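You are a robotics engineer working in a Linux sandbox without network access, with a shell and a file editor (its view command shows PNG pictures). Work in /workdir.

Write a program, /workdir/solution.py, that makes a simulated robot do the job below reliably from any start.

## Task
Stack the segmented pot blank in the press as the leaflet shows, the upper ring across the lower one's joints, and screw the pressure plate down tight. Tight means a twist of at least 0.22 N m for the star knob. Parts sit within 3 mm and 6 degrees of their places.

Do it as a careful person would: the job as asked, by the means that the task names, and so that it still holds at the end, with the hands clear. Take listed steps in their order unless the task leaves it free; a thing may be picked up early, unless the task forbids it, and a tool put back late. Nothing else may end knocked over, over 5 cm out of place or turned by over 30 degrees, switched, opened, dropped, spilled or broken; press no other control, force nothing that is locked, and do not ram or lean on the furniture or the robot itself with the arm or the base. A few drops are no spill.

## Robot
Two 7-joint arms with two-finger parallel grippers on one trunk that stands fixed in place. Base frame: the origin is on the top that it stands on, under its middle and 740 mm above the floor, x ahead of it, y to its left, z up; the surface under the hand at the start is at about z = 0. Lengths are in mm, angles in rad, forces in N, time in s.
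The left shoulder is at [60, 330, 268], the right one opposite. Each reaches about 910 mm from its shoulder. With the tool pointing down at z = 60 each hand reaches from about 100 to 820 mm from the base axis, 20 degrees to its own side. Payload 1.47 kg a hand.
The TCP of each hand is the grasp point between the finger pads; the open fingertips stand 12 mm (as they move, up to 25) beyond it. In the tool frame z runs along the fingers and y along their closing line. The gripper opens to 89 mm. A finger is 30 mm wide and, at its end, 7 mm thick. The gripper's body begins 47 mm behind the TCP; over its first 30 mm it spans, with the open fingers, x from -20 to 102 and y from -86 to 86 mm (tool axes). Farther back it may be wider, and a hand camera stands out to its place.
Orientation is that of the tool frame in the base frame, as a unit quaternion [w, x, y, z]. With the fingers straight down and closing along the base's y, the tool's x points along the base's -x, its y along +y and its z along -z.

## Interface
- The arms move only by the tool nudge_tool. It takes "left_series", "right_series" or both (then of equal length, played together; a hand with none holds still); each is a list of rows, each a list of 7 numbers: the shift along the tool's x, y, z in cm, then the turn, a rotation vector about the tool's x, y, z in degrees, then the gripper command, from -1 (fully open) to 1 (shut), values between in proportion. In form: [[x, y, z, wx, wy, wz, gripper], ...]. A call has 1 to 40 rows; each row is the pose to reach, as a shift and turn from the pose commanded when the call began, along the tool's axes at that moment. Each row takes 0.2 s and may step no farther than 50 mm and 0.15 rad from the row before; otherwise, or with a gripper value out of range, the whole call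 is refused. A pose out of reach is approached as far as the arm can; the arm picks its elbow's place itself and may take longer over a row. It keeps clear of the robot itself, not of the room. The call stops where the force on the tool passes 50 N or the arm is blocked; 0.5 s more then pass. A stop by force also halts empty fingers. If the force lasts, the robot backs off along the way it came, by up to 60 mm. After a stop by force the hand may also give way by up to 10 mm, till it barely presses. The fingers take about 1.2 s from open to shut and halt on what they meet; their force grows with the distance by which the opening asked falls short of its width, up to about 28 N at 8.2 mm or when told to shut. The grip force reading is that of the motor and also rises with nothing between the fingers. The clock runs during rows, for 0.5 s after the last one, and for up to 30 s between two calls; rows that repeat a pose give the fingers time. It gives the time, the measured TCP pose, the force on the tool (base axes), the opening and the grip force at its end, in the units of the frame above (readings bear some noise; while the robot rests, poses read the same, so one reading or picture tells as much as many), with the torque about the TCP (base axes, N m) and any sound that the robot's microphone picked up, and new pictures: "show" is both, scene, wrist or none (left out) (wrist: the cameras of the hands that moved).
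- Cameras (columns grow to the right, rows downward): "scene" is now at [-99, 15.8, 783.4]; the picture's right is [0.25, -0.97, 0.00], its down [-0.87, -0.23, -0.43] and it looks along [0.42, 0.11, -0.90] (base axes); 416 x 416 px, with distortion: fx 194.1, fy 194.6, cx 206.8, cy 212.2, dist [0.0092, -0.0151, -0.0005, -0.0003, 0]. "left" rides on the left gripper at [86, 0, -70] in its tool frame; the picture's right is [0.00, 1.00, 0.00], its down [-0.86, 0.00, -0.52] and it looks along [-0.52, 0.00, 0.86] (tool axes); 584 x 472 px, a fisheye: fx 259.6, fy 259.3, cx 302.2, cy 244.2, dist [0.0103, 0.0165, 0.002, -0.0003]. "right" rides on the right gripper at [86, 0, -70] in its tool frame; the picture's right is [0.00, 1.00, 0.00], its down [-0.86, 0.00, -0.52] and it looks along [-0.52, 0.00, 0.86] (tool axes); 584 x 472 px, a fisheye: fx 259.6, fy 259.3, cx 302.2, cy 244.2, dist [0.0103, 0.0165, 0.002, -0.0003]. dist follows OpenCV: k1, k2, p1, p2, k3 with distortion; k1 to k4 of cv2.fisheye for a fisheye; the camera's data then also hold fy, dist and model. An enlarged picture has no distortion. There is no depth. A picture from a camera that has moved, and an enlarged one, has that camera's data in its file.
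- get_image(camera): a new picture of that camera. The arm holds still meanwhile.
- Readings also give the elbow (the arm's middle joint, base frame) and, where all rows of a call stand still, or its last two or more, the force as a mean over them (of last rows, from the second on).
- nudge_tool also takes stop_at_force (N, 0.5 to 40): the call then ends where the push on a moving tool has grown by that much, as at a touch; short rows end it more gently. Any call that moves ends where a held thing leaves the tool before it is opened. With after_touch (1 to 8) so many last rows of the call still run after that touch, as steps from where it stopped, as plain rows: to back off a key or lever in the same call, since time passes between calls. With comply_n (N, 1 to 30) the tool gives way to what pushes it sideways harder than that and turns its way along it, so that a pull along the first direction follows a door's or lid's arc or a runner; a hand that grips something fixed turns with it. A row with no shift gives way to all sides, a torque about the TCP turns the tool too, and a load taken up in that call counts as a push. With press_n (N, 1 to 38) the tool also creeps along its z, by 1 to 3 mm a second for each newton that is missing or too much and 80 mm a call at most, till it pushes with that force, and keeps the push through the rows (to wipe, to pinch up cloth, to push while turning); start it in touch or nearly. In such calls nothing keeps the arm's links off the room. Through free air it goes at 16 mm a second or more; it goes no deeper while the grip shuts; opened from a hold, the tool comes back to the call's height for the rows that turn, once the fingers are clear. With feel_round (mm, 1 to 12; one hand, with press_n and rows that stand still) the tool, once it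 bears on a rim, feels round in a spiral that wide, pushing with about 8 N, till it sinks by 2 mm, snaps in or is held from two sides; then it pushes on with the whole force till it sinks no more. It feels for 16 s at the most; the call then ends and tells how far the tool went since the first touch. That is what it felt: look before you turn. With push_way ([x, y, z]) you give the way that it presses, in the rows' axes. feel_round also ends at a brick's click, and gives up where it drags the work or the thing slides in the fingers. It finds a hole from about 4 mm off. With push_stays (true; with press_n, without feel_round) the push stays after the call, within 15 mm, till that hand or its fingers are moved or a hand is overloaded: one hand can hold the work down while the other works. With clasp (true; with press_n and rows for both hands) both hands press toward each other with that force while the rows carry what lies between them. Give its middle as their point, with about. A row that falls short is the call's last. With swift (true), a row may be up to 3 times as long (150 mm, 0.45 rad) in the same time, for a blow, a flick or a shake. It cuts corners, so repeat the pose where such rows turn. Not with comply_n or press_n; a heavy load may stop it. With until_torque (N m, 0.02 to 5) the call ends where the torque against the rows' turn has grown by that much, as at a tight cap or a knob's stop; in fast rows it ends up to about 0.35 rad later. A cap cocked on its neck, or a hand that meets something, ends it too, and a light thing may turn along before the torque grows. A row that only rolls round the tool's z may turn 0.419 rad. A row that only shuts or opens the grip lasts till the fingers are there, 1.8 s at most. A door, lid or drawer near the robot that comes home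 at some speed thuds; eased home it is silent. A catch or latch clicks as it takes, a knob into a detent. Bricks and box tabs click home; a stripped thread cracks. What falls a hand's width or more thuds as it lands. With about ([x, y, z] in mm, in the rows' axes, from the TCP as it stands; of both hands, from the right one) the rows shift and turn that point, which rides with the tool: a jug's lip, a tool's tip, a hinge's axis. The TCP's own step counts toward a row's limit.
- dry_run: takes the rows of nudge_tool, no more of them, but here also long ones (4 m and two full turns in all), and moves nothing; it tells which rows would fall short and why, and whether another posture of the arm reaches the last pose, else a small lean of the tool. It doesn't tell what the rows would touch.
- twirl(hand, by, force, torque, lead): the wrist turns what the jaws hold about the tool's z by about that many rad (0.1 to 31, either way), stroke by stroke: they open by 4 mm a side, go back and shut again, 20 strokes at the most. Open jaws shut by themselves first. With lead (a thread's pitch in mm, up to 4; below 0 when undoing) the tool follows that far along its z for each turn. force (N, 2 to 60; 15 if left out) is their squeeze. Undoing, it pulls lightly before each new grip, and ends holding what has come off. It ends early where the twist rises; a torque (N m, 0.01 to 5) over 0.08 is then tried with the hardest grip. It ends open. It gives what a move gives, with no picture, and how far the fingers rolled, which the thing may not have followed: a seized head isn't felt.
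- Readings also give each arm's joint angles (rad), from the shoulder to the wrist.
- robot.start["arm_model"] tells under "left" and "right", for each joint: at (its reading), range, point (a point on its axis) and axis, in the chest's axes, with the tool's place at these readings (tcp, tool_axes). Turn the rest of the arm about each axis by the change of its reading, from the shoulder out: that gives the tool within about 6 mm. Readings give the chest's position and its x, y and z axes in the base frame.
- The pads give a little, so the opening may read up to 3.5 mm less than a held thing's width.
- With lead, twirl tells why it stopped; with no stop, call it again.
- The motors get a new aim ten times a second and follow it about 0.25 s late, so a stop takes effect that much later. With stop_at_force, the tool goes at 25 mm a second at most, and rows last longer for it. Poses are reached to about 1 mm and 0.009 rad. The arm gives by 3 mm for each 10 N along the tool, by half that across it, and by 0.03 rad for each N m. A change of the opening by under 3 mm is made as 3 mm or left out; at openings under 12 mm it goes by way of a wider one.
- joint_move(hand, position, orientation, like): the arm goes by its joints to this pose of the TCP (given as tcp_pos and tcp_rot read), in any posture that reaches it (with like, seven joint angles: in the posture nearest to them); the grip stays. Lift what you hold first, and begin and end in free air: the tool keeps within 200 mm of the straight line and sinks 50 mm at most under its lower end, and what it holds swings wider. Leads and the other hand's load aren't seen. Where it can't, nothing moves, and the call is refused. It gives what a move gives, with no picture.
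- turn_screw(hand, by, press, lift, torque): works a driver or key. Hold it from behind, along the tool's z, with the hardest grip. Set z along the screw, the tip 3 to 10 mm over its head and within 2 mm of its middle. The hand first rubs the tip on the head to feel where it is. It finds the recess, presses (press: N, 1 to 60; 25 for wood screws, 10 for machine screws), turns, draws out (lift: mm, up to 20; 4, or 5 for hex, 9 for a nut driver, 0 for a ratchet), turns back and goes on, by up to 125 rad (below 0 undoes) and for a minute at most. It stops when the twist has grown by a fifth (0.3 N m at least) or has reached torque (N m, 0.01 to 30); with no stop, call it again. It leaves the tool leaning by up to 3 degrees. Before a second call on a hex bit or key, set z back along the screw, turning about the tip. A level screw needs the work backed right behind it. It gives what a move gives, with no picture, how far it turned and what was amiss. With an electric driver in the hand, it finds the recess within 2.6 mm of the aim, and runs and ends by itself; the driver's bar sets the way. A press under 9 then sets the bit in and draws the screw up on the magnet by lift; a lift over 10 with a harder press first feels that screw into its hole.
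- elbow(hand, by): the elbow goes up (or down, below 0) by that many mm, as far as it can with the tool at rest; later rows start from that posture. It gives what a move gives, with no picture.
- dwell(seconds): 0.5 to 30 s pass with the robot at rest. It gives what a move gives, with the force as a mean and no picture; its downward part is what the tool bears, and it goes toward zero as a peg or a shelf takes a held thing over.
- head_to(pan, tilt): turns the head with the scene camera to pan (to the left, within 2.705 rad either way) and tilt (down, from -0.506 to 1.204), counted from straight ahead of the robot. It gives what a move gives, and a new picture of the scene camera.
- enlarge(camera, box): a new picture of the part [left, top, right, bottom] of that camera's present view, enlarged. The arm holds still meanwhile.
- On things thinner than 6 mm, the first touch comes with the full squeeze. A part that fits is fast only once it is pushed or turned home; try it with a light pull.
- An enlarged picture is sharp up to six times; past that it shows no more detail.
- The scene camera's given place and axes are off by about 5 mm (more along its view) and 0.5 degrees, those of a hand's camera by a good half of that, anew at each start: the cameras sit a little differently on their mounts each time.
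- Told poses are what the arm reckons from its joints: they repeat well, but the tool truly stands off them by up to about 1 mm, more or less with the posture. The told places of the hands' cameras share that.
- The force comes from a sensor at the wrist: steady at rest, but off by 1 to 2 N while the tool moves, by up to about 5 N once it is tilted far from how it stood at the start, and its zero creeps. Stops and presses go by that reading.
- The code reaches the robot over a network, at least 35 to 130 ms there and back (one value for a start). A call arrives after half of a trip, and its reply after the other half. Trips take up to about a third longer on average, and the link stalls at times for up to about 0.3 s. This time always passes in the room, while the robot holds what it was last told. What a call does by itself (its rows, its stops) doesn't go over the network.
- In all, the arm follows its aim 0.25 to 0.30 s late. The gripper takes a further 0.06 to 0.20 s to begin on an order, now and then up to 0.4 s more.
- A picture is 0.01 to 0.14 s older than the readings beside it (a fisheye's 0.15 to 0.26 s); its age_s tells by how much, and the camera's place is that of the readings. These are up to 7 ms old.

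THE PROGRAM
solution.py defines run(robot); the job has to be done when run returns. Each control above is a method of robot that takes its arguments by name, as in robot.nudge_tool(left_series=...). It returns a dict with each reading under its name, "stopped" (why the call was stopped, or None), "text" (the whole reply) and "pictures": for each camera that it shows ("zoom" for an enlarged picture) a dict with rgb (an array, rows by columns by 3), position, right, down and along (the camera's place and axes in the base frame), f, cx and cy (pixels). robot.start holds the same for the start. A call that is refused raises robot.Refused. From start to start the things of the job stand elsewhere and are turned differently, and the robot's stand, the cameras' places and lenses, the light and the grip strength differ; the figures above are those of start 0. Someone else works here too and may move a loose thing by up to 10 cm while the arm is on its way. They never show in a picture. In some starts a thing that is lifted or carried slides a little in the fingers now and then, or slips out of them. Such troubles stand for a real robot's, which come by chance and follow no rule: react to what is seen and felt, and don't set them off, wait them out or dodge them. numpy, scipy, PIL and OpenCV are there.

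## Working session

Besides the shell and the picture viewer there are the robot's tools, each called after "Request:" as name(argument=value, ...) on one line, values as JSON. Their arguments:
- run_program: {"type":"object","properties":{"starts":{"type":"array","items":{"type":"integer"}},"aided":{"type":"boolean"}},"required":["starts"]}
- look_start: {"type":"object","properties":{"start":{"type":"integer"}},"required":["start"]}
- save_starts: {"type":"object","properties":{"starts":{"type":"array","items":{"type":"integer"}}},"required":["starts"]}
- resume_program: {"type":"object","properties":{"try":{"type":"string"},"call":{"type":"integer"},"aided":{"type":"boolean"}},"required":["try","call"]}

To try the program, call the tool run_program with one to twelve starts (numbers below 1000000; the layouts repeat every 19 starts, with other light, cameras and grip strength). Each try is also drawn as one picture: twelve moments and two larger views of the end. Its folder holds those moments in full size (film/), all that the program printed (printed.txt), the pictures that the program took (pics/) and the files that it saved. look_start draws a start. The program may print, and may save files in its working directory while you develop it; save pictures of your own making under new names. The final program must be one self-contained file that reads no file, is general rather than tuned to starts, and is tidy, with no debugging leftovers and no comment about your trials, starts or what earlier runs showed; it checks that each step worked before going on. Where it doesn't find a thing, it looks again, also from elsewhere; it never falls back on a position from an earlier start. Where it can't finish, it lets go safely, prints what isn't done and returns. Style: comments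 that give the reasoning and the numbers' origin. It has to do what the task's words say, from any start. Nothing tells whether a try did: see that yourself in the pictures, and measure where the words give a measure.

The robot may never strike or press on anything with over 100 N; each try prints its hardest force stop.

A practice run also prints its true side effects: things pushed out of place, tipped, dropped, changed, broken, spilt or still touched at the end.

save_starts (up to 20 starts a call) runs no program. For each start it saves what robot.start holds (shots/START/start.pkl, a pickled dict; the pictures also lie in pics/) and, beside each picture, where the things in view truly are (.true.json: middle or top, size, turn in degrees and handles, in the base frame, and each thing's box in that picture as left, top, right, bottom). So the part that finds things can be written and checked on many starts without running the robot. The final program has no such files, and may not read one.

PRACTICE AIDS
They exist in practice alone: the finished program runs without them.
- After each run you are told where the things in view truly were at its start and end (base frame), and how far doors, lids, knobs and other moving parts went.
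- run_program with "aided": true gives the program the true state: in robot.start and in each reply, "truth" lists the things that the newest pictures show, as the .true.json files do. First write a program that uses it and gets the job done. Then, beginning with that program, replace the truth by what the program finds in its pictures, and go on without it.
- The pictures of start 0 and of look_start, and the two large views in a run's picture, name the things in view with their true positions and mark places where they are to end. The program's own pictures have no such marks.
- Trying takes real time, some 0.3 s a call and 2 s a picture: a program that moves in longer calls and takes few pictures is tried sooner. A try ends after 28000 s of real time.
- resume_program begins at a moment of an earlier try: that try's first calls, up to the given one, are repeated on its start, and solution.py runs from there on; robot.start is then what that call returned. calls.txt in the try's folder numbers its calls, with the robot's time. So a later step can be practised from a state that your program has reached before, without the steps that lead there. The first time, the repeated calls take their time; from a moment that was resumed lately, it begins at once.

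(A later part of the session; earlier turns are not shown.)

Request:
run_program(starts=[2,4,6,10,11,14,16,18], aided=true)

```text
start 2: the program ran to its end; ended at 1393 s after 959 calls; force stops 0; side effects: none; picture: runs/023_start2/film.png
truly, at the start (base frame, mm): walnut segment middle [304.0, -84.0, 11.0], turned 117.0 degrees; walnut segment middle [563.0, -582.0, 11.0], turned -36.0 degrees; maple segment middle [213.0, -268.0, 11.0], turned 130.0 degrees; maple segment middle [115.0, -567.0, 11.0], turned -121.0 degrees; padauk segment middle [205.0, -731.0, 11.0], turned 95.0 degrees; padauk segment middle [202.0, 39.0, 11.0], turned 18.0 degrees; walnut segment middle [360.0, -604.0, 11.0], turned -68.0 degrees; walnut segment middle [195.0, -439.0, 11.0], turned 143.0 degrees; maple segment middle [64.0, -127.0, 11.0], turned -56.0 degrees; maple segment middle [477.0, -547.0, 11.0], turned 99.0 degrees; padauk segment middle [442.0, 80.0, 11.0], turned -8.0 degrees; padauk segment middle [194.0, -171.0, 11.0], turned -160.0 degrees; pressure plate middle [340.0, -725.0, 16.0], turned 90.0 degrees; star knob middle [361.0, 155.0, 12.0], turned 108.0 degrees; leaflet middle [578.0, -265.0, 133.0], turned -95.0 degrees; steel spike middle [410.0, 340.0, 52.0], turned 90.0 degrees
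truly, at the end (base frame, mm): walnut segment middle [300.0, -310.0, 29.0], turned -90.0 degrees; maple segment middle [352.0, -360.0, 51.0], turned 0.0 degrees; maple segment middle [324.0, -353.0, 29.0], turned -30.0 degrees; padauk segment middle [395.0, -334.0, 51.0], turned 60.0 degrees; padauk segment middle [375.0, -353.0, 29.0], turned 30.0 degrees; walnut segment middle [306.0, -335.0, 51.0], turned -60.0 degrees; walnut segment middle [394.0, -285.0, 51.0], turned 120.0 degrees; maple segment middle [351.0, -259.0, 51.0], turned 180.0 degrees; maple segment middle [375.0, -267.0, 29.0], turned 150.0 degrees; padauk segment middle [325.0, -266.0, 29.0], turned -150.0 degrees; padauk segment middle [306.0, -285.0, 51.0], turned -120.0 degrees; pressure plate middle [351.0, -310.0, 78.0], turned 23.0 degrees; star knob middle [359.0, -116.0, 12.0], turned 121.0 degrees; purpleheart handle middle [400.0, 920.0, 40.0], turned 90.0 degrees; cork guard middle [275.0, 445.0, 12.0], turned 90.0 degrees
At the pressure plate: the plate is not where it was.
At the pressure plate: the plate slipped out of the fingers.
The first walnut segment of the upper ring is out of place.
The second walnut segment of the upper ring is out of place.
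The first maple segment of the upper ring is out of place.
At the first walnut segment of the upper ring: the first walnut segment of the upper ring met something above its place.
The second padauk segment of the upper ring is out of place.
At the star knob: the knob slipped out of the fingers.
At the star knob: what lies there is no knob.
At the star knob: the knob has shifted too far in the fingers.
At the star knob: the knob slipped out of the fingers.
At the star knob: the knob slipped out of the fingers.
At the star knob: the knob has shifted too far in the fingers.
At the star knob: the knob has shifted too far in the fingers.
At the star knob: the knob has shifted too far in the fingers.
Giving up: the star knob has had its 16 tries.
Not done: star knob, screwing the knob tight.

start 4: the program ran to its end; ended at 1230 s after 854 calls; force stops 0; side effects: none; picture: runs/023_start4/film.png
truly, at the start (base frame, mm): walnut segment middle [522.0, 453.0, 11.0], turned -128.0 degrees; walnut segment middle [200.0, -13.0, 11.0], turned 22.0 degrees; maple segment middle [121.0, 417.0, 11.0], turned 158.0 degrees; maple segment middle [174.0, -135.0, 11.0], turned 75.0 degrees; padauk segment middle [151.0, 87.0, 11.0], turned 21.0 degrees; padauk segment middle [367.0, 302.0, 11.0], turned -100.0 degrees; walnut segment middle [276.0, -217.0, 11.0], turned -16.0 degrees; walnut segment middle [449.0, -169.0, 11.0], turned -146.0 degrees; maple segment middle [280.0, 408.0, 11.0], turned 153.0 degrees; maple segment middle [388.0, -82.0, 11.0], turned -28.0 degrees; padauk segment middle [484.0, 201.0, 11.0], turned -80.0 degrees; padauk segment middle [200.0, 191.0, 11.0], turned 74.0 degrees; pressure plate middle [340.0, -369.0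, 16.0], turned -72.0 degrees; star knob middle [400.0, 460.0, 12.0], turned -157.0 degrees; leaflet middle [625.0, 74.0, 133.0], turned -88.0 degrees
truly, at the end (base frame, mm): walnut segment middle [400.0, 90.0, 29.0], turned 90.0 degrees; walnut segment middle [306.0, 66.0, 51.0], turned -61.0 degrees; maple segment middle [350.0, 142.0, 51.0], turned -179.0 degrees; maple segment middle [376.0, 134.0, 29.0], turned 150.0 degrees; padauk segment middle [402.0, 66.0, 51.0], turned 59.0 degrees; padauk segment middle [375.0, 47.0, 29.0], turned 30.0 degrees; walnut segment middle [300.0, 91.0, 29.0], turned -90.0 degrees; walnut segment middle [394.0, 116.0, 51.0], turned 121.0 degrees; maple segment middle [354.0, 49.0, 51.0], turned -1.0 degrees; maple segment middle [325.0, 47.0, 29.0], turned -30.0 degrees; padauk segment middle [305.0, 118.0, 51.0], turned -121.0 degrees; padauk segment middle [326.0, 134.0, 29.0], turned -150.0 degrees; pressure plate middle [358.0, -25.0, 45.0], turned -24.0 degrees; star knob middle [400.0, 460.0, 12.0], turned -157.0 degrees; steel spike middle [410.0, 740.0, 52.0], turned 90.0 degrees; steel spike middle [410.0, 780.0, 52.0], turned 90.0 degrees
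At the first maple segment of the upper ring: the maple has shifted too far in the fingers.
At the second maple segment of the upper ring: the left arm may not go down to the maple.
At the second maple segment of the upper ring: the right arm may not go there (it found no way there; nothing moved).
At the pressure plate: the plate slipped out of the fingers.
The second walnut segment of the upper ring is out of place.
The first maple segment of the upper ring is out of place.
At the first maple segment of the upper ring: the fingers met something at the maple.
At the first maple segment of the upper ring: the fingers met something at the maple.
At the first maple segment of the upper ring: the fingers met something at the maple.
The first padauk segment of the upper ring is out of place.
At the first maple segment of the upper ring: the fingers met something at the maple.
The first walnut segment of the upper ring is out of place.
At the first maple segment of the upper ring: the fingers met something at the maple.
The second padauk segment of the upper ring is out of place.
At the first maple segment of the upper ring: the fingers met something at the maple.
The first walnut segment of the upper ring is out of place.
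At the first walnut segment of the upper ring: the first walnut segment of the upper ring met something above its place.
The second walnut segment of the upper ring is out of place.
At the first maple segment of the upper ring: the fingers met something at the maple.
Giving up: the first maple segment of the upper ring has had its 16 tries.
Not done: first maple segment of the upper ring, first padauk segment of the upper ring, second padauk segment of the upper ring, pressure plate, star knob, screwing the knob tight.

start 6: the program ran to its end; ended at 1345 s after 869 calls; force stops 0; side effects: none; picture: runs/023_start6/film.png
truly, at the start (base frame, mm): walnut segment middle [466.0, -77.0, 11.0], turned 83.0 degrees; walnut segment middle [155.0, -96.0, 11.0], turned 59.0 degrees; maple segment middle [376.0, 178.0, 11.0], turned -6.0 degrees; maple segment middle [422.0, -222.0, 11.0], turned -6.0 degrees; padauk segment middle [365.0, -313.0, 11.0], turned 155.0 degrees; padauk segment middle [366.0, -130.0, 11.0], turned -45.0 degrees; walnut segment middle [195.0, -14.0, 11.0], turned -154.0 degrees; walnut segment middle [65.0, -162.0, 11.0], turned 90.0 degrees; maple segment middle [281.0, 430.0, 11.0], turned -21.0 degrees; maple segment middle [289.0, -214.0, 11.0], turned -119.0 degrees; padauk segment middle [149.0, 69.0, 11.0], turned -21.0 degrees; padauk segment middle [557.0, 271.0, 11.0], turned -95.0 degrees; pressure plate middle [271.0, -455.0, 16.0], turned -121.0 degrees; star knob middle [301.0, 242.0, 12.0], turned 12.0 degrees; leaflet middle [628.0, -34.0, 133.0], turned -91.0 degrees
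truly, at the end (base frame, mm): walnut segment middle [150.0, -17.0, 12.0], turned -60.0 degrees; walnut segment middle [400.0, -10.0, 29.0], turned 90.0 degrees; maple segment middle [375.0, 34.0, 29.0], turned 150.0 degrees; maple segment middle [352.0, 46.0, 51.0], turned 174.0 degrees; padauk segment middle [325.0, 34.0, 29.0], turned -150.0 degrees; padauk segment middle [405.0, -35.0, 51.0], turned 60.0 degrees; walnut segment middle [300.0, -9.0, 29.0], turned -90.0 degrees; walnut segment middle [396.0, 16.0, 51.0], turned 120.0 degrees; maple segment middle [358.0, -51.0, 51.0], turned -9.0 degrees; maple segment middle [325.0, -53.0, 29.0], turned -30.0 degrees; padauk segment middle [375.0, -54.0, 29.0], turned 30.0 degrees; padauk segment middle [281.0, 55.0, 30.0], turned -148.0 degrees; pressure plate middle [317.0, -134.0, 36.0], turned -15.0 degrees; star knob middle [301.0, 242.0, 12.0], turned 12.0 degrees; drilled spike block middle [410.0, 700.0, 14.0], turned -90.0 degrees
At the second walnut segment of the upper ring: the walnut slipped out of the fingers.
At the pressure plate: the plate slipped out of the fingers.
At the pressure plate: what lies there is no plate.
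At the pressure plate: the fingers met something at the plate.
At the pressure plate: the fingers met something at the plate.
At the pressure plate: what lies there is no plate.
The second walnut segment of the upper ring is out of place.
The second maple segment of the upper ring is out of place.
The first padauk segment of the upper ring is out of place.
At the second walnut segment of the upper ring: the fingers met something at the walnut.
At the second walnut segment of the upper ring: the fingers met something at the walnut.
At the second walnut segment of the upper ring: the fingers met something at the walnut.
At the second walnut segment of the upper ring: the fingers met something at the walnut.
At the second walnut segment of the upper ring: the fingers met something at the walnut.
The first maple segment of the upper ring is out of place.
At the second walnut segment of the upper ring: the second walnut segment of the upper ring met something above its place.
The first walnut segment of the upper ring is out of place.
The second padauk segment of the upper ring is out of place.
Giving up: the second walnut segment of the upper ring has had its 16 tries.
Not done: second walnut segment of the upper ring, first maple segment of the upper ring, second maple segment of the upper ring, first padauk segment of the upper ring, second padauk segment of the upper ring, pressure plate, star knob, screwing the knob tight.

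start 10: the program ran to its end; ended at 1322 s after 870 calls; force stops 0; side effects: none; picture: runs/023_start10/film.png
truly, at the start (base frame, mm): walnut segment middle [480.0, 137.0, 11.0], turned -86.0 degrees; walnut segment middle [421.0, -273.0, 11.0], turned -118.0 degrees; maple segment middle [126.0, 16.0, 11.0], turned 62.0 degrees; maple segment middle [486.0, -271.0, 11.0], turned 104.0 degrees; padauk segment middle [245.0, -188.0, 11.0], turned -144.0 degrees; padauk segment middle [351.0, 180.0, 11.0], turned -165.0 degrees; walnut segment middle [158.0, -111.0, 11.0], turned 48.0 degrees; walnut segment middle [461.0, -170.0, 11.0], turned 72.0 degrees; maple segment middle [381.0, 325.0, 11.0], turned -65.0 degrees; maple segment middle [252.0, -328.0, 11.0], turned 169.0 degrees; padauk segment middle [65.0, 201.0, 11.0], turned -129.0 degrees; padauk segment middle [294.0, 124.0, 11.0], turned -171.0 degrees; pressure plate middle [415.0, -415.0, 16.0], turned -157.0 degrees; star knob middle [143.0, 398.0, 12.0], turned 105.0 degrees; leaflet middle [628.0, 15.0, 133.0], turned -93.0 degrees
truly, at the end (base frame, mm): walnut segment middle [359.0, 174.0, 11.0], turned 120.0 degrees; walnut segment middle [300.0, -9.0, 29.0], turned -90.0 degrees; maple segment middle [354.0, -51.0, 51.0], turned -1.0 degrees; maple segment middle [325.0, -53.0, 29.0], turned -30.0 degrees; padauk segment middle [375.0, -53.0, 29.0], turned 30.0 degrees; padauk segment middle [325.0, 34.0, 29.0], turned -150.0 degrees; walnut segment middle [306.0, -32.0, 51.0], turned -58.0 degrees; walnut segment middle [400.0, -9.0, 29.0], turned 90.0 degrees; maple segment middle [375.0, 34.0, 29.0], turned 150.0 degrees; maple segment middle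 [350.0, 42.0, 51.0], turned -180.0 degrees; padauk segment middle [307.0, 17.0, 51.0], turned -120.0 degrees; padauk segment middle [401.0, -28.0, 51.0], turned -122.0 degrees; pressure plate middle [372.0, -120.0, 47.0], turned 148.0 degrees; star knob middle [143.0, 398.0, 12.0], turned 105.0 degrees; cork guard middle [275.0, 745.0, 12.0], turned 90.0 degrees; cork guard middle [275.0, 690.0, 12.0], turned 90.0 degrees
At the second walnut segment of the lower ring: the walnut slipped out of the fingers.
At the second walnut segment of the lower ring: the walnut slipped out of the fingers.
At the first padauk segment of the upper ring: the padauk slipped out of the fingers.
At the second padauk segment of the upper ring: the padauk slipped out of the fingers.
At the pressure plate: the plate slipped out of the fingers.
At the pressure plate: the fingers met something at the plate.
At the pressure plate: what lies there is no plate.
The first walnut segment of the upper ring is out of place.
The second maple segment of the upper ring is out of place.
The second padauk segment of the upper ring is out of place.
At the first walnut segment of the upper ring: the first walnut segment of the upper ring met something above its place.
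At the first walnut segment of the upper ring: the fingers missed the walnut.
At the first walnut segment of the upper ring: the walnut is not where it was.
At the first walnut segment of the upper ring: the first walnut segment of the upper ring met something above its place.
At the first walnut segment of the upper ring: the first walnut segment of the upper ring met something above its place.
At the first walnut segment of the upper ring: the first walnut segment of the upper ring met something above its place.
At the first walnut segment of the upper ring: the first walnut segment of the upper ring met something above its place.
At the first walnut segment of the upper ring: the first walnut segment of the upper ring met something above its place.
Giving up: the first walnut segment of the upper ring has had its 16 tries.
Not done: first walnut segment of the upper ring, second maple segment of the upper ring, second padauk segment of the upper ring, pressure plate, star knob, screwing the knob tight.

start 11: the program ran to its end; ended at 695 s after 514 calls; force stops 0; side effects: none; picture: runs/023_start11/film.png
truly, at the start (base frame, mm): walnut segment middle [210.0, 103.0, 11.0], turned 99.0 degrees; walnut segment middle [330.0, -280.0, 11.0], turned -81.0 degrees; maple segment middle [504.0, 250.0, 11.0], turned 135.0 degrees; maple segment middle [18.0, -221.0, 11.0], turned -109.0 degrees; padauk segment middle [159.0, -248.0, 11.0], turned -105.0 degrees; padauk segment middle [474.0, 55.0, 11.0], turned -96.0 degrees; walnut segment middle [206.0, 15.0, 11.0], turned -94.0 degrees; walnut segment middle [466.0, -280.0, 11.0], turned -121.0 degrees; maple segment middle [162.0, 192.0, 11.0], turned 88.0 degrees; maple segment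 middle [319.0, -450.0, 11.0], turned 22.0 degrees; padauk segment middle [330.0, 159.0, 11.0], turned 150.0 degrees; padauk segment middle [336.0, 28.0, 11.0], turned 5.0 degrees; pressure plate middle [299.0, -617.0, 16.0], turned -97.0 degrees; star knob middle [329.0, 282.0, 12.0], turned -169.0 degrees; leaflet middle [629.0, -184.0, 133.0], turned -89.0 degrees
truly, at the end (base frame, mm): walnut segment middle [400.0, -110.0, 29.0], turned 90.0 degrees; walnut segment middle [395.0, -85.0, 51.0], turned 120.0 degrees; maple segment middle [326.0, -154.0, 29.0], turned -30.0 degrees; maple segment middle [350.0, -60.0, 51.0], turned 180.0 degrees; padauk segment middle [306.0, -85.0, 51.0], turned -120.0 degrees; padauk segment middle [325.0, -66.0, 29.0], turned -150.0 degrees; walnut segment middle [300.0, -110.0, 29.0], turned -90.0 degrees; walnut segment middle [307.0, -136.0, 51.0], turned -60.0 degrees; maple segment middle [351.0, -160.0, 51.0], turned 0.0 degrees; maple segment middle [375.0, -67.0, 29.0], turned 150.0 degrees; padauk segment middle [376.0, -153.0, 29.0], turned 30.0 degrees; padauk segment middle [394.0, -135.0, 51.0], turned 60.0 degrees; pressure plate middle [335.0, -269.0, 25.0], turned 160.0 degrees; star knob middle [329.0, 282.0, 12.0], turned -169.0 degrees; drilled spike block middle [410.0, 600.0, 14.0], turned -90.0 degrees
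At the second maple segment of the upper ring: the fingers missed the maple.
At the second maple segment of the upper ring: the maple is not where it was.
The second walnut segment of the upper ring is out of place.
At the pressure plate: the plate slipped out of the fingers.
At the pressure plate: what lies there is no plate.
At the pressure plate: what lies there is no plate.
At the pressure plate: what lies there is no plate.
At the pressure plate: what lies there is no plate.
At the pressure plate: the fingers met something at the plate.
At the pressure plate: what lies there is no plate.
At the pressure plate: what lies there is no plate.
Giving up: the pressure plate has had its 16 tries.
Not done: pressure plate, star knob, screwing the knob tight.

start 14: the program ran to its end; ended at 1426 s after 832 calls; force stops 0; side effects: none; picture: runs/023_start14/film.png
truly, at the start (base frame, mm): walnut segment middle [363.0, 400.0, 11.0], turned -105.0 degrees; walnut segment middle [193.0, -333.0, 11.0], turned -9.0 degrees; maple segment middle [441.0, 477.0, 11.0], turned -166.0 degrees; maple segment middle [383.0, -249.0, 11.0], turned 4.0 degrees; padauk segment middle [134.0, -225.0, 11.0], turned 64.0 degrees; padauk segment middle [170.0, 243.0, 11.0], turned -142.0 degrees; walnut segment middle [288.0, -231.0, 11.0], turned 53.0 degrees; walnut segment middle [238.0, -124.0, 11.0], turned -60.0 degrees; maple segment middle [242.0, 245.0, 11.0], turned -90.0 degrees; maple segment middle [118.0, 38.0, 11.0], turned 128.0 degrees; padauk segment middle [254.0, 335.0, 11.0], turned -164.0 degrees; padauk segment middle [337.0, 195.0, 11.0], turned -71.0 degrees; pressure plate middle [449.0, -390.0, 16.0], turned 119.0 degrees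; star knob middle [32.0, 239.0, 12.0], turned 13.0 degrees; leaflet middle [543.0, 81.0, 133.0], turned -89.0 degrees
truly, at the end (base frame, mm): walnut segment middle [344.0, 66.0, 51.0], turned 120.0 degrees; walnut segment middle [256.0, 15.0, 51.0], turned -60.0 degrees; maple segment middle [325.0, 84.0, 29.0], turned 150.0 degrees; maple segment middle [274.0, -3.0, 29.0], turned -30.0 degrees; padauk segment middle [325.0, -4.0, 29.0], turned 30.0 degrees; padauk segment middle [345.0, 15.0, 51.0], turned 60.0 degrees; walnut segment middle [250.0, 40.0, 29.0], turned -90.0 degrees; walnut segment middle [350.0, 40.0, 29.0], turned 90.0 degrees; maple segment middle [300.0, 91.0, 51.0], turned -180.0 degrees; maple segment middle [300.0, -10.0, 51.0], turned 0.0 degrees; padauk segment middle [256.0, 66.0, 51.0], turned -120.0 degrees; padauk segment middle [274.0, 83.0, 29.0], turned -150.0 degrees; pressure plate middle [345.0, -96.0, 27.0], turned -118.0 degrees; star knob middle [32.0, 239.0, 12.0], turned 13.0 degrees; cork guard middle [225.0, 740.0, 12.0], turned 90.0 degrees; steel spike middle [360.0, 690.0, 52.0], turned 90.0 degrees
At the second maple segment of the lower ring: the fingers missed the maple.
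At the second maple segment of the lower ring: the maple is not where it was.
At the second padauk segment of the upper ring: the right arm may not go down to the padauk.
At the second padauk segment of the upper ring: the right arm may not go down to the padauk.
At the pressure plate: the plate slipped out of the fingers.
At the pressure plate: no plate is to be found.
At the pressure plate: no plate is to be found.
At the pressure plate: no plate is to be found.
At the pressure plate: no plate is to be found.
At the pressure plate: no plate is to be found.
Giving up: the pressure plate has had its 16 tries.
Not done: pressure plate, star knob, screwing the knob tight.

start 16: the program ran to its end; ended at 1043 s after 711 calls; force stops 0; side effects: segment is still touched; picture: runs/023_start16/film.png
truly, at the start (base frame, mm): walnut segment middle [381.0, 544.0, 11.0], turned 19.0 degrees; walnut segment middle [179.0, -33.0, 11.0], turned 156.0 degrees; maple segment middle [183.0, 435.0, 11.0], turned -135.0 degrees; maple segment middle [143.0, -130.0, 11.0], turned -169.0 degrees; padauk segment middle [163.0, 76.0, 11.0], turned 100.0 degrees; padauk segment middle [476.0, 128.0, 11.0], turned -55.0 degrees; walnut segment middle [188.0, 233.0, 11.0], turned -133.0 degrees; walnut segment middle [495.0, -122.0, 11.0], turned 80.0 degrees; maple segment middle [438.0, 470.0, 11.0], turned 122.0 degrees; maple segment middle [385.0, -6.0, 11.0], turned 160.0 degrees; padauk segment middle [291.0, 360.0, 11.0], turned -126.0 degrees; padauk segment middle [359.0, 617.0, 11.0], turned 153.0 degrees; pressure plate middle [397.0, -267.0, 16.0], turned 178.0 degrees; star knob middle [267.0, 627.0, 12.0], turned -179.0 degrees; leaflet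 middle [628.0, 87.0, 133.0], turned -90.0 degrees
truly, at the end (base frame, mm): walnut segment middle [400.0, 191.0, 29.0], turned 90.0 degrees; walnut segment middle [209.0, -720.0, 323.0], turned -68.0 degrees; maple segment middle [350.0, 152.0, 51.0], turned -1.0 degrees; maple segment middle [375.0, 234.0, 29.0], turned 150.0 degrees; padauk segment middle [325.0, 234.0, 29.0], turned -150.0 degrees; padauk segment middle [398.0, 171.0, 51.0], turned 57.0 degrees; walnut segment middle [300.0, 190.0, 29.0], turned -90.0 degrees; walnut segment middle [296.0, 174.0, 51.0], turned -45.0 degrees; maple segment middle [351.0, 242.0, 51.0], turned 179.0 degrees; maple segment middle [325.0, 147.0, 29.0], turned -30.0 degrees; padauk segment middle [376.0, 147.0, 29.0], turned 30.0 degrees; padauk segment middle [303.0, 221.0, 51.0], turned -127.0 degrees; pressure plate middle [360.0, -71.0, 16.0], turned 7.0 degrees; star knob middle [267.0, 627.0, 12.0], turned -179.0 degrees; drilled spike block middle [410.0, 900.0, 14.0], turned -90.0 degrees
At the first maple segment of the lower ring: the maple has shifted too far in the fingers.
The second walnut segment of the upper ring is out of place.
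The second walnut segment of the upper ring is out of place.
At the second walnut segment of the upper ring: the walnut has shifted too far in the fingers.
The first padauk segment of the upper ring is out of place.
At the pressure plate: the plate slipped out of the fingers.
The first walnut segment of the upper ring is out of place.
The second walnut segment of the upper ring is out of place.
The second maple segment of the upper ring is out of place.
The first padauk segment of the upper ring is out of place.
The second padauk segment of the upper ring is out of place.
At the first walnut segment of the upper ring: the first walnut segment of the upper ring met something above its place.
At the first walnut segment of the upper ring: there is no free spot for the walnut.
At the first walnut segment of the upper ring: there is no free spot for the walnut.
At the first walnut segment of the upper ring: there is no free spot for the walnut.
At the first walnut segment of the upper ring: there is no free spot for the walnut.
At the first walnut segment of the upper ring: there is no free spot for the walnut.
At the first walnut segment of the upper ring: there is no free spot for the walnut.
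At the first walnut segment of the upper ring: there is no free spot for the walnut.
At the first walnut segment of the upper ring: there is no free spot for the walnut.
At the first walnut segment of the upper ring: there is no free spot for the walnut.
At the first walnut segment of the upper ring: there is no free spot for the walnut.
At the first walnut segment of the upper ring: there is no free spot for the walnut.
At the first walnut segment of the upper ring: there is no free spot for the walnut.
At the first walnut segment of the upper ring: there is no free spot for the walnut.
Giving up: the first walnut segment of the upper ring has had its 16 tries.
While withdrawing: there is no free spot for the walnut.
Not done: first walnut segment of the upper ring, second walnut segment of the upper ring, second maple segment of the upper ring, first padauk segment of the upper ring, second padauk segment of the upper ring, pressure plate, star knob, screwing the knob tight.

start 18: the program ran to its end; ended at 1585 s after 871 calls; force stops 0; side effects: none; picture: runs/023_start18/film.png
truly, at the start (base frame, mm): walnut segment middle [426.0, 363.0, 11.0], turned 49.0 degrees; walnut segment middle [312.0, -98.0, 11.0], turned -163.0 degrees; maple segment middle [356.0, 530.0, 11.0], turned -120.0 degrees; maple segment middle [108.0, -130.0, 11.0], turned 91.0 degrees; padauk segment middle [336.0, 4.0, 11.0], turned -132.0 degrees; padauk segment middle [256.0, 618.0, 11.0], turned -51.0 degrees; walnut segment middle [89.0, 119.0, 11.0], turned -51.0 degrees; walnut segment middle [473.0, -46.0, 11.0], turned 147.0 degrees; maple segment middle [190.0, 514.0, 11.0], turned 125.0 degrees; maple segment middle [570.0, -31.0, 11.0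], turned 70.0 degrees; padauk segment middle [486.0, 562.0, 11.0], turned 12.0 degrees; padauk segment middle [176.0, 252.0, 11.0], turned -104.0 degrees; pressure plate middle [392.0, -274.0, 16.0], turned 152.0 degrees; star knob middle [342.0, 424.0, 12.0], turned 102.0 degrees; leaflet middle [602.0, 239.0, 133.0], turned -91.0 degrees
truly, at the end (base frame, mm): walnut segment middle [300.0, 190.0, 29.0], turned -90.0 degrees; walnut segment middle [397.0, 223.0, 51.0], turned 123.0 degrees; maple segment middle [375.0, 233.0, 29.0], turned 150.0 degrees; maple segment middle [325.0, 147.0, 29.0], turned -30.0 degrees; padauk segment middle [325.0, 233.0, 29.0], turned -150.0 degrees; padauk segment middle [305.0, 219.0, 51.0], turned -121.0 degrees; walnut segment middle [305.0, 169.0, 51.0], turned -58.0 degrees; walnut segment middle [400.0, 190.0, 29.0], turned 90.0 degrees; maple segment middle [352.0, 151.0, 51.0], turned 0.0 degrees; maple segment middle [349.0, 242.0, 51.0], turned 180.0 degrees; padauk segment middle [375.0, 147.0, 29.0], turned 30.0 degrees; padauk segment middle [398.0, 174.0, 51.0], turned 57.0 degrees; pressure plate middle [362.0, 88.0, 48.0], turned 178.0 degrees; star knob middle [342.0, 424.0, 12.0], turned 102.0 degrees; drilled spike block middle [410.0, 900.0, 14.0], turned -90.0 degrees
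At the pressure plate: the plate slipped out of the fingers.
At the pressure plate: what lies there is no plate.
At the pressure plate: what lies there is no plate.
At the pressure plate: what lies there is no plate.
At the pressure plate: what lies there is no plate.
At the pressure plate: what lies there is no plate.
At the pressure plate: the fingers met something at the plate.
At the pressure plate: what lies there is no plate.
Giving up: the pressure plate has had its 16 tries.
Not done: pressure plate, star knob, screwing the knob tight.
```

```bash
cd /workdir; grep -n -A200 "FILL second walnut segment of the upper" runs/023_start16/debug.txt | grep -v "parked\|STOP nudge" | cut -c1-170 | head -150
```

```text
116:387 FILL second walnut segment of the upper ring
118-398 pick walnut right <3.14 0.28 0.00 8.00> 41.00 1.81 (495.3 -122.7 -0.0 | -0.0 0.0 79.2) 2.44
119-406 gripped 24.10 [-0.2 0.1 0.7] [-0.2 0.3 0.8]
120-414 line up second walnut segment of the upper ring slid (0.1 -0.2 -2.9 | 0.0 0.5 0.2) 1.97
121-414     press (-0.7 -0.0 -0.0 | -0.0 -0.0 0.0) 0.81
122-417 out [0.1 -0.4 -0.1] [0.1 -0.2 0.1]
123-421 in [1.2 -0.4 1.8] [-0.1 -0.2 -0.3]
125-423 down [0.7 0.0 0.3] [0.0 0.0 0.6]
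126-424 open 28.80 [-0.1 0.3 -0.1]
127-427     press (-0.9 -0.0 -0.0 | 0.0 -0.0 -0.0) 0.89
128-427 placed (0.3 -0.6 -0.0 | 0.0 0.0 -0.1) 1.57 0.29
129-427 FILL first maple segment of the upper ring
131-439 pick maple left <3.14 0.00 0.00 8.00> 41.00 0.50 (439.2 470.1 0.0 | 0.0 -0.0 121.9) 3.60
132-447 gripped 24.10 [0.1 0.3 0.0] [0.0 0.2 -0.7]
133-454 line up first maple segment of the upper ring slid (-0.0 -0.2 -0.6 | 0.2 0.1 0.1) 1.73
134-454     press (0.5 0.5 -0.0 | -0.0 0.0 -0.0) 0.91
135-457 out [0.0 -0.3 -0.3] [0.0 -0.1 -0.6]
136-459 in [-0.3 -0.2 1.5] [0.2 0.0 -1.1]
138-461 down [-0.1 -0.4 -0.6] [0.4 0.2 -0.8]
139-462 open 28.80 [0.2 0.0 -0.6]
140-465     press (0.2 0.8 0.0 | -0.0 -0.0 -0.0) 0.74
141-465 placed (-0.8 -0.8 0.0 | 0.0 -0.0 0.3) 1.72 0.27
142-465 FILL second maple segment of the upper ring
143-472 pick maple left <3.14 0.00 0.00 8.00> 41.00 2.20 (183.3 435.3 0.0 | -0.0 -0.0 -135.6) 3.42
144-478 gripped 24.10 [0.4 -0.1 -0.1] [0.1 0.1 -0.4]
145-479 REFUSED it found no way there; nothing moved left <0.34 -0.50 -0.76 2.81 2.65 -0.77 -2.35> <0.48 -0.34 -0.35 2.67 1.33 0.01 -2.41> [509.2 329.2 208.6] gaps 71.51 
146-481 REFUSED it found no way there; nothing moved left <0.39 -0.41 -0.54 2.73 2.02 -0.38 -2.41> <0.48 -0.34 -0.35 2.67 1.33 0.01 -2.41> [509.2 329.2 208.6] gaps 124.99
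147-490 line up second maple segment of the upper ring slid (0.2 -0.0 -2.8 | -0.0 0.5 -0.0) 1.61
148-490     press (0.2 -0.2 -0.0 | -0.0 -0.0 0.0) 0.89
149-493 out [0.1 -0.3 -0.0] [0.2 0.2 -0.8]
150-497 in [-0.5 0.2 1.9] [0.2 0.1 -1.0]
153-499 down [-0.2 -0.5 1.6] [-0.1 0.2 0.0]
154-500 open 28.80 [0.1 0.2 -0.7]
155-503     press (0.2 -0.2 0.0 | -0.0 0.0 -0.0) 0.83
156-503 placed (1.6 -0.8 0.0 | -0.0 -0.0 0.1) 1.68 0.61
157-503 FILL first padauk segment of the upper ring
158-509 pick padauk left <3.14 0.00 0.00 8.00> 41.00 0.00 (359.4 616.8 0.0 | 0.0 0.0 153.2) 2.60
159-516 gripped 24.10 [-0.0 0.0 0.3] [0.3 0.3 -0.3]
160-525 line up first padauk segment of the upper ring slid (-0.0 0.1 -0.6 | -0.1 -0.1 -0.2) 1.84
161-525     press (-0.0 0.8 0.0 | -0.0 -0.0 -0.0) 0.65
162-528 out [-0.1 -0.0 -0.1] [0.2 -0.1 -1.1]
163-531 in [-0.3 -0.4 2.1] [0.0 -0.1 -0.8]
165-533 down [-0.1 0.3 -0.1] [-0.2 0.3 -0.5]
166-533 open 28.80 [-0.1 -0.1 -0.7]
167-537     press (-0.3 0.3 0.0 | 0.0 -0.0 0.0) 0.67
168-537 placed (-1.1 -0.9 0.0 | -0.0 -0.0 0.4) 1.54 0.46
169-537 FILL second padauk segment of the upper ring
170-542 pick padauk left <3.14 0.00 0.00 8.00> 35.00 1.23 (476.3 128.7 0.0 | -0.0 -0.0 -55.1) 2.41
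171-552 gripped 24.10 [-1.1 0.3 -0.3] [-0.1 0.0 -0.7]
172-563 line up second padauk segment of the upper ring slid (0.1 -0.2 0.0 | 0.1 0.3 -0.0) 1.71
173-563     press (0.2 0.1 -0.0 | 0.0 0.0 -0.0) 0.88
174-566 out [-0.0 -0.0 0.1] [0.2 0.1 -0.9]
175-567 in [-0.0 -0.0 2.0] [0.3 0.2 -0.8]
177-568 down [0.3 -0.1 -0.0] [-0.1 0.0 -0.3]
178-570 open 28.80 [0.1 -0.1 -0.6]
179-573     press (0.3 -0.0 0.0 | 0.0 0.0 -0.0) 0.86
180-573 placed (-0.1 -0.5 -0.0 | -0.0 0.0 -0.0) 1.54 0.27
181-583     press (0.0 0.1 -0.0 | -0.0 -0.0 -0.0) 0.78
182-583 review first walnut segment of the upper ring (1.0 -1.0 0.0 | -0.0 -0.0 -0.2) 2.39
183-583 review second walnut segment of the upper ring (2.5 0.5 0.0 | 0.0 0.0 0.2) 2.35
184-583 PRINT The second walnut segment of the upper ring is out of place.
185-583 review first maple segment of the upper ring (-0.6 -0.1 -0.0 | -0.0 -0.0 -0.1) 2.55
186-583 review second maple segment of the upper ring (1.6 -0.4 -0.0 | 0.0 0.0 -0.1) 3.34
187-583 review first padauk segment of the upper ring (-1.0 -0.0 0.0 | -0.0 0.0 -0.6) 2.73
188-583 review second padauk segment of the upper ring (0.3 -0.1 -0.0 | 0.0 -0.0 0.1) 2.33
189:583 FILL second walnut segment of the upper ring
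190-592 pick walnut left <0.00 0.28 0.00 8.00> 41.00 0.08 (308.2 163.1 40.0 | 0.0 -0.0 -60.0) 2.58
191-598 gripped 24.10 [0.1 -0.2 -0.1] [0.0 0.2 -0.4]
192-604 line up second walnut segment of the upper ring slid (-0.0 0.1 0.1 | -0.1 0.0 0.3) 1.69
193-604     press (0.1 0.1 -0.0 | 0.0 -0.0 -0.0) 0.84
194-607 out [0.0 -0.0 0.0] [0.1 0.3 -0.7]
195-611 in [0.1 0.7 2.8] [0.4 0.1 -0.8]
197-612 down [0.3 0.8 0.4] [0.2 0.0 -0.2]
198-613 open 28.80 [0.2 0.0 -0.8]
199-617     press (0.3 -0.2 -0.0 | 0.0 -0.0 0.0) 0.79
200-617 placed (-1.2 1.1 -0.0 | 0.0 0.0 -0.3) 1.56 0.52
201-628     press (0.1 -0.1 0.0 | -0.0 -0.0 -0.0) 0.82
202-628 review first walnut segment of the upper ring (0.9 -0.9 -0.0 | -0.0 -0.0 -0.3) 2.44
203-628 review second walnut segment of the upper ring (-2.5 0.9 0.0 | 0.0 0.0 -0.3) 2.20
204-628 PRINT The second walnut segment of the upper ring is out of place.
205-628 review first maple segment of the upper ring (-0.6 -0.1 -0.0 | -0.0 -0.0 -0.0) 2.70
206-628 review second maple segment of the upper ring (1.4 -0.4 -0.0 | 0.0 0.0 -0.1) 3.27
207-628 review first padauk segment of the upper ring (-1.7 -0.5 -0.0 | -0.0 0.0 -0.8) 2.68
208-628 review second padauk segment of the upper ring (0.3 -0.1 -0.0 | -0.0 -0.0 0.0) 2.35
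209:628 FILL second walnut segment of the upper ring
210-636 pick walnut left <0.00 0.28 0.00 8.00> 41.00 0.09 (308.5 163.3 40.0 | -0.0 -0.0 -60.6) 2.41
211-644 gripped 24.10 [-0.3 -0.8 0.1] [0.1 0.1 -0.7]
212-650 line up second walnut segment of the upper ring slid (-0.0 -0.0 1.7 | 0.1 -0.2 0.1) 1.28
213-650 PRINT At the second walnut segment of the upper ring: the walnut has shifted too far in the fingers.
216-659 put aside (300.0 -10.0 0.0 | 0.0 0.0 -60.0) [0.1 0.3 0.1]
217-676     press (0.0 -0.0 0.0 | 0.0 -0.0 0.0) 0.82
218-676 review first walnut segment of the upper ring (1.0 -0.8 -0.0 | 0.0 0.0 -0.5) 2.46
219-676 review first maple segment of the upper ring (-0.7 0.0 -0.0 | -0.0 -0.0 -0.0) 2.79
220-676 review second maple segment of the upper ring (1.5 -0.5 -0.0 | -0.0 0.0 0.0) 3.14
221-676 review first padauk segment of the upper ring (-1.9 -1.2 -0.0 | 0.0 -0.0 -1.3) 2.54
222-676 PRINT The first padauk segment of the upper ring is out of place.
223-676 review second padauk segment of the upper ring (0.3 -0.1 -0.0 | -0.0 0.0 -0.1) 2.39
224:676 FILL second walnut segment of the upper ring
225-683 pick walnut left <0.00 0.00 0.00 8.00> 41.00 0.00 (297.9 -5.7 -0.0 | 0.0 -0.0 -60.4) 2.35
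226-689 gripped 24.10 [0.2 -0.0 -0.2] [0.2 0.6 -0.7]
227-695 line up second walnut segment of the upper ring slid (-0.1 -0.0 -3.5 | -0.1 0.0 0.2) 1.93
228-695     press (0.3 -0.1 -0.0 | 0.0 0.0 -0.1) 0.79
229-697 out [0.3 -0.0 0.2] [0.1 0.3 -0.7]
230-699 in [-0.0 -0.0 2.0] [0.1 0.2 -0.9]
231-700 down [-0.2 0.1 -0.4] [-0.5 0.8 2.1]
232-701 open 28.80 [0.2 0.1 -0.7]
233-704     press (0.5 -0.1 0.0 | 0.0 -0.0 -0.0) 0.81
234-704 placed (0.4 1.0 -0.0 | 0.0 0.0 -0.3) 1.54 0.05
235-704 FILL first padauk segment of the upper ring
237-719 pick padauk right <3.14 0.28 0.00 8.00> 41.00 0.52 (306.3 217.8 40.0 | 0.0 -0.0 -121.4) 2.93
238-727 gripped 24.10 [0.6 0.2 0.7] [-0.6 -0.1 -0.1]
239-734 line up first padauk segment of the upper ring slid (0.1 0.1 -0.6 | -0.1 0.1 -0.1) 1.67
240-734     press (-0.3 0.4 -0.0 | -0.0 -0.0 -0.0) 0.86
241-737 out [0.1 0.1 0.1] [-0.3 -0.2 -0.5]
242-741 in [0.2 -0.7 1.6] [-0.6 -0.1 -1.0]
243-742 down [0.3 -0.4 -0.1] [-0.8 -0.9 2.8]
244-744 open 28.80 [-0.7 -0.1 -1.0]
245-747     press (-0.4 0.6 -0.0 | -0.0 0.0 0.0) 0.82
246-747 placed (0.0 -0.3 0.0 | -0.0 -0.0 0.1) 1.56 0.13
247-759     press (-0.1 -0.0 0.0 | -0.0 -0.0 -0.0) 0.83
248-759 review first walnut segment of the upper ring (0.7 -0.9 -0.0 | 0.0 0.0 0.2) 2.55
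249-759 review second walnut segment of the upper ring (1.9 0.1 -0.0 | -0.0 -0.0 0.0) 2.39
250-759 review first maple segment of the upper ring (-0.8 -0.4 -0.0 | 0.0 0.0 -0.9) 2.78
251-759 review second maple segment of the upper ring (1.5 -0.4 -0.0 | -0.0 0.0 0.1) 3.00
252-759 review first padauk segment of the upper ring (0.6 0.4 -0.0 | -0.0 0.0 0.1) 2.28
253-759 review second padauk segment of the upper ring (0.4 0.0 -0.0 | -0.0 0.0 0.0) 2.34
254-759 FILL pressure plate
255-766 pick plate right <1.05 0.00 0.00 8.00> 57.00 0.00 (397.1 -267.4 -0.0 | 0.0 -0.0 0.0) 3.07
256-774 gripped 38.90 [-0.2 0.4 0.2] [-0.2 -0.3 0.3]
257-779 DROP 75.56 pressure plate
258-781 PRINT At the pressure plate: the plate slipped out of the fingers.
265-902     stray? -0.16 0.75 0.11 (319.6 121.5 35.0 | 20.1 -31.2 2.5) 7.22
266-902     stray? -0.16 0.75 0.10 (319.7 121.8 35.6 | 27.8 -25.4 -25.3) 7.21
267-902     stray? -0.19 0.73 0.15 (339.1 103.3 50.1 | 12.4 -166.9 -65.3) 6.01
268-902     stray? -0.17 0.75 0.11 (319.0 121.5 33.5 | 39.5 -3.1 -91.9) 6.04
269-902     stray? -0.18 0.75 0.10 (319.3 120.9 33.1 | 37.1 -8.1 -79.9) 6.41
270-902     stray? -0.18 0.69 0.12 (337.6 102.9 50.3 | -121.6 -66.4 -20.4) 4.35
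271-902     stray? -0.17 0.68 0.11 (336.4 102.9 51.7 | -108.3 96.3 47.0) 3.78
272-902     stray? -0.17 0.69 0.13 (336.5 103.5 50.9 | -110.1 -87.5 -29.3) 3.94
273-902     stray? -0.21 0.70 0.13 (333.4 97.0 48.9 | -110.2 -104.3 -47.5) 5.86
274-902     stray? -0.16 0.76 0.11 (320.2 120.6 35.3 | -29.9 -38.4 137.8) 7.72
275-902 stray plate [350.2 190.2 -0.0] None
276-925     stray? 0.05 1.18 0.71 (353.3 104.6 38.9 | 18.8 -36.7 108.8) 1.64
277-925     stray? 0.05 1.10 0.67 (354.4 105.7 34.7 | 16.9 -38.8 109.9) 3.33
278-925     stray? 0.03 1.10 0.65 (352.6 106.5 35.4 | 23.1 30.4 -109.3) 1.27
279-925     stray? 0.01 1.09 0.63 (353.5 106.2 33.4 | 22.2 29.5 -113.2) 4.25
280-925     stray? 0.02 1.12 0.67 (353.5 106.4 33.6 | 28.6 -17.7 53.6) 2.46
281-925     stray? 0.04 1.07 0.62 (352.6 106.3 36.1 | 25.3 -25.3 75.7) 1.52
282-925     stray? 0.08 1.11 0.68 (353.1 105.7 38.1 | 32.0 -20.2 50.9) 0.58
283-925     stray? 0.05 0.85 0.41 (350.2 105.1 35.2 | 34.5 13.1 -60.5) 2.07
```

```bash
cd /workdir; ls runs/023_start16/pics | grep -c true; cat dev/drops.py | head -40; cat dev/stats.py; grep -n -A30 "stray plate" runs/023_start16/debug.txt | grep -v "stray?" | cut -c1-200 | tail -22; grep -n -B12 -m1 "no free spot" runs/023_start16/debug.txt | cut -c1-200
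```

```text
0
def run(robot):
    import pickle
    job=Job(robot); job.survey()
    rng=np.random.default_rng(int(abs(robot.start['left_tcp_pos'][0]*1000+robot.start['right_tcp_pos'][1]*77)))
    k=int(rng.choice([0,2,3,5,6,6,8,9]))
    full=Job.to_do
    Job.to_do=lambda self:[p for p in PLACES[:k] if p not in self.placed]
    job.work()
    for n,name in enumerate(rng.permutation(WOODS)):
      try:
        pick=job.direct_pick(job.lying(name),[p for p in UPPER_RING if p.name==name][0])
        if pick is None: continue
        job.take(pick); arm=pick.arm
        for _ in range(20):
            spot=job.press[:3,3]+rng.uniform(25,125)*heading(rng.uniform(0,7))+175*UP
            try: arm.travel_to(pose(spot,tool_axes(rng.uniform(0,7),rng.uniform(-.25,.25)))); break
            except Unreachable: pass
        arm.shift(-20*UP)
        job.let_go(60)
        views=[]; truth={}
        centre=job.press[:3,3]; corners=PRESS.solids[0].moved(job.press@np.diag([1.7,1.7,1,1])).corners()
        for side in azimuth(centre-arm.kinematics.shoulder)+np.array([-2.,0,2]):
            try:
                arm.travel_to(camera_at(centre+125*heading(side)+275*UP,side,0.0)); v=arm.look(corners)
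                views.append((v.lens,arm.tcp.copy(),arm.opening))
            except Unreachable: pass
        r=robot.get_image(camera=arm.hand)
        pickle.dump(dict(name=str(name),views=views,mount=arm.mount,press=arm.press,leaflet=job.leaflet,wall=job.wall,span=job.span,truth=r['truth'],spot=spot,
            loose=[(p.name,p.frame,p.doubt) for p in job.loose],placed={q.title:p.frame for q,p in job.placed.items()},
            start={k_:robot.start[k_] for k_ in robot.start if k_!='pictures'},lens={h:dict(robot.start['pictures'][h],rgb=np.zeros((472,584,0))) for h in HANDS},
            arms={h:(a.press,a.mount) for h,a in job.arms.items()}),open('drop%d.pkl'%n,'wb'))
      except Trouble as e:
        _print('trouble',e)
        if job.held: job.let_go(60)
    _print('k',k)
import sys,re,glob,numpy as np
np.set_printoptions(precision=2,suppress=True,linewidth=170)
R={'lower':[],'upper':[]}; Q=[]
for d in sorted(sum([glob.glob(f'/workdir/runs/{r}_start*') for r in sys.argv[1:]],[])):
    seen={}; info={}; fill=None
    for l in open(d+'/debug.txt'):
        if ' FILL ' in l: fill=l.split(' FILL ')[1].strip()
        m=re.search(r' pick \w+ (\w+) <(\S+) (\S+)',l)
        if m: pick=m.groups()
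        m=re.search(r'line up .* slid \((.*?)\) (\S+)',l)
        if m: slid=[float(x) for x in m[1].replace('|','').split()]; cl=float(m[2])
        m=re.search(r'\d+     press \((\S+) (\S+)',l)
        if m: pr=[float(m[1]),float(m[2])]
        m=re.search(r'\d+ in \[(.*?)\]',l)
        if m: inn=[float(x) for x in m[1].split()]; pr0=pr
        m=re.search(r'\d+ placed \((.*?)\) (\S+)',l)
        if m: info[fill]=(pick,slid,cl,pr0,inn,[float(x) for x in m[1].replace('|','').split()],pr); seen.pop(fill,None)
        m=re.search(r'review (.*?) \((.*?)\) (\S+)',l)
        if m and m[1] not in seen:
            v=[float(x) for x in m[2].replace('|','').split()]; seen[m[1]]=v
            ring='upper' if 'upper' in m[1] else 'lower'; R[ring].append([v[0],-v[1]+0.7*(ring=='upper'),v[5]])
            i=info[m[1]]; e=np.hypot(*R[ring][-1][:2])
            Q.append((e,d.split('/')[-1],m[1].replace('segment of the ',''),np.array(R[ring][-1]),*i))
for k,v in R.items():
    v=np.array(v); print(k,len(v),'tan/rad/deg mean',v.mean(0),'std',v.std(0),'max',np.abs(v).max(0),'norm pct',np.percentile(np.hypot(v[:,0],v[:,1]),[50,90,97,100]))
for q in sorted(Q,key=lambda q:-q[0])[:14]: print('%.1f'%q[0],*q[1:4],*q[4],'slid',q[5][:3],q[6],'press',q[7],'in',q[8][:2],'look',q[9][:2],q[10])
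for lean in ('0.00','0.28','-0.28'):
  for side in ('0.00','3.14'):
    v=np.array([q[3] for q in Q if q[4][1:]==(side,lean) and 'upper' in q[2]])
    if len(v): print('upper',side,lean,len(v),v.mean(0),v.std(0))
for side in ('0.00','3.14'):
    v=np.array([q[3] for q in Q if q[4][1]==side and 'lower' in q[2]]); print('lower',side,len(v),v.mean(0),v.std(0))
295-983 review second walnut segment of the upper ring (-6.8 -0.2 -0.0 | -0.0 -0.0 0.1) 1.79
296-983 PRINT The second walnut segment of the upper ring is out of place.
297-983 review first maple segment of the upper ring (-0.8 -1.0 -0.0 | 0.0 0.0 -0.8) 3.09
298-983 review second maple segment of the upper ring (0.1 12.5 -0.0 | -0.0 0.0 -1.2) 2.44
299-983 PRINT The second maple segment of the upper ring is out of place.
300-983 review first padauk segment of the upper ring (-3.3 -5.7 -0.0 | -0.0 -0.0 -7.2) 2.49
301-983 PRINT The first padauk segment of the upper ring is out of place.
302-983 review second padauk segment of the upper ring (8.7 0.0 -0.0 | -0.0 0.0 -3.4) 2.27
303-983 PRINT The second padauk segment of the upper ring is out of place.
304-983 FILL first walnut segment of the upper ring
305-990 pick walnut right <0.00 0.00 0.00 8.00> 41.00 0.00 (397.8 222.6 40.0 | -0.0 0.0 121.2) 2.19
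306-996 gripped 24.10 [-0.1 -0.3 -0.2] [0.1 0.1 0.1]
307-1002 line up first walnut segment of the upper ring slid (-0.1 -0.1 0.9 | -0.0 -0.1 0.1) 1.98
308-1002     press (-0.3 0.1 0.0 | -0.0 0.0 0.0) 0.71
309-1004 STOP nudge_tool stopped in row 5 (right hand): F 8 <[396.3 216.6 100.4] [-0.3 -0.5 1.1]>
310-1006 STOP nudge_tool stopped in row 3 (right hand): F 6 <[396.5 217.0 100.4] [0.0 -0.1 1.0]>
311-1006 PRINT At the first walnut segment of the upper ring: the first walnut segment of the upper ring met something above its place.
312-1007 PRINT At the first walnut segment of the upper ring: there is no free spot for the walnut.
313-1009 PRINT At the first walnut segment of the upper ring: there is no free spot for the walnut.
314-1009 PRINT At the first walnut segment of the upper ring: there is no free spot for the walnut.
315-1009 PRINT At the first walnut segment of the upper ring: there is no free spot for the walnut.
316-1009 PRINT At the first walnut segment of the upper ring: there is no free spot for the walnut.
300-983 review first padauk segment of the upper ring (-3.3 -5.7 -0.0 | -0.0 -0.0 -7.2) 2.49
301-983 PRINT The first padauk segment of the upper ring is out of place.
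302-983 review second padauk segment of the upper ring (8.7 0.0 -0.0 | -0.0 0.0 -3.4) 2.27
303-983 PRINT The second padauk segment of the upper ring is out of place.
304-983 FILL first walnut segment of the upper ring
305-990 pick walnut right <0.00 0.00 0.00 8.00> 41.00 0.00 (397.8 222.6 40.0 | -0.0 0.0 121.2) 2.19
306-996 gripped 24.10 [-0.1 -0.3 -0.2] [0.1 0.1 0.1]
307-1002 line up first walnut segment of the upper ring slid (-0.1 -0.1 0.9 | -0.0 -0.1 0.1) 1.98
308-1002     press (-0.3 0.1 0.0 | -0.0 0.0 0.0) 0.71
309-1004 STOP nudge_tool stopped in row 5 (right hand): F 8 <[396.3 216.6 100.4] [-0.3 -0.5 1.1]>
310-1006 STOP nudge_tool stopped in row 3 (right hand): F 6 <[396.5 217.0 100.4] [0.0 -0.1 1.0]>
311-1006 PRINT At the first walnut segment of the upper ring: the first walnut segment of the upper ring met something above its place.
312:1007 PRINT At the first walnut segment of the upper ring: there is no free spot for the walnut.
```

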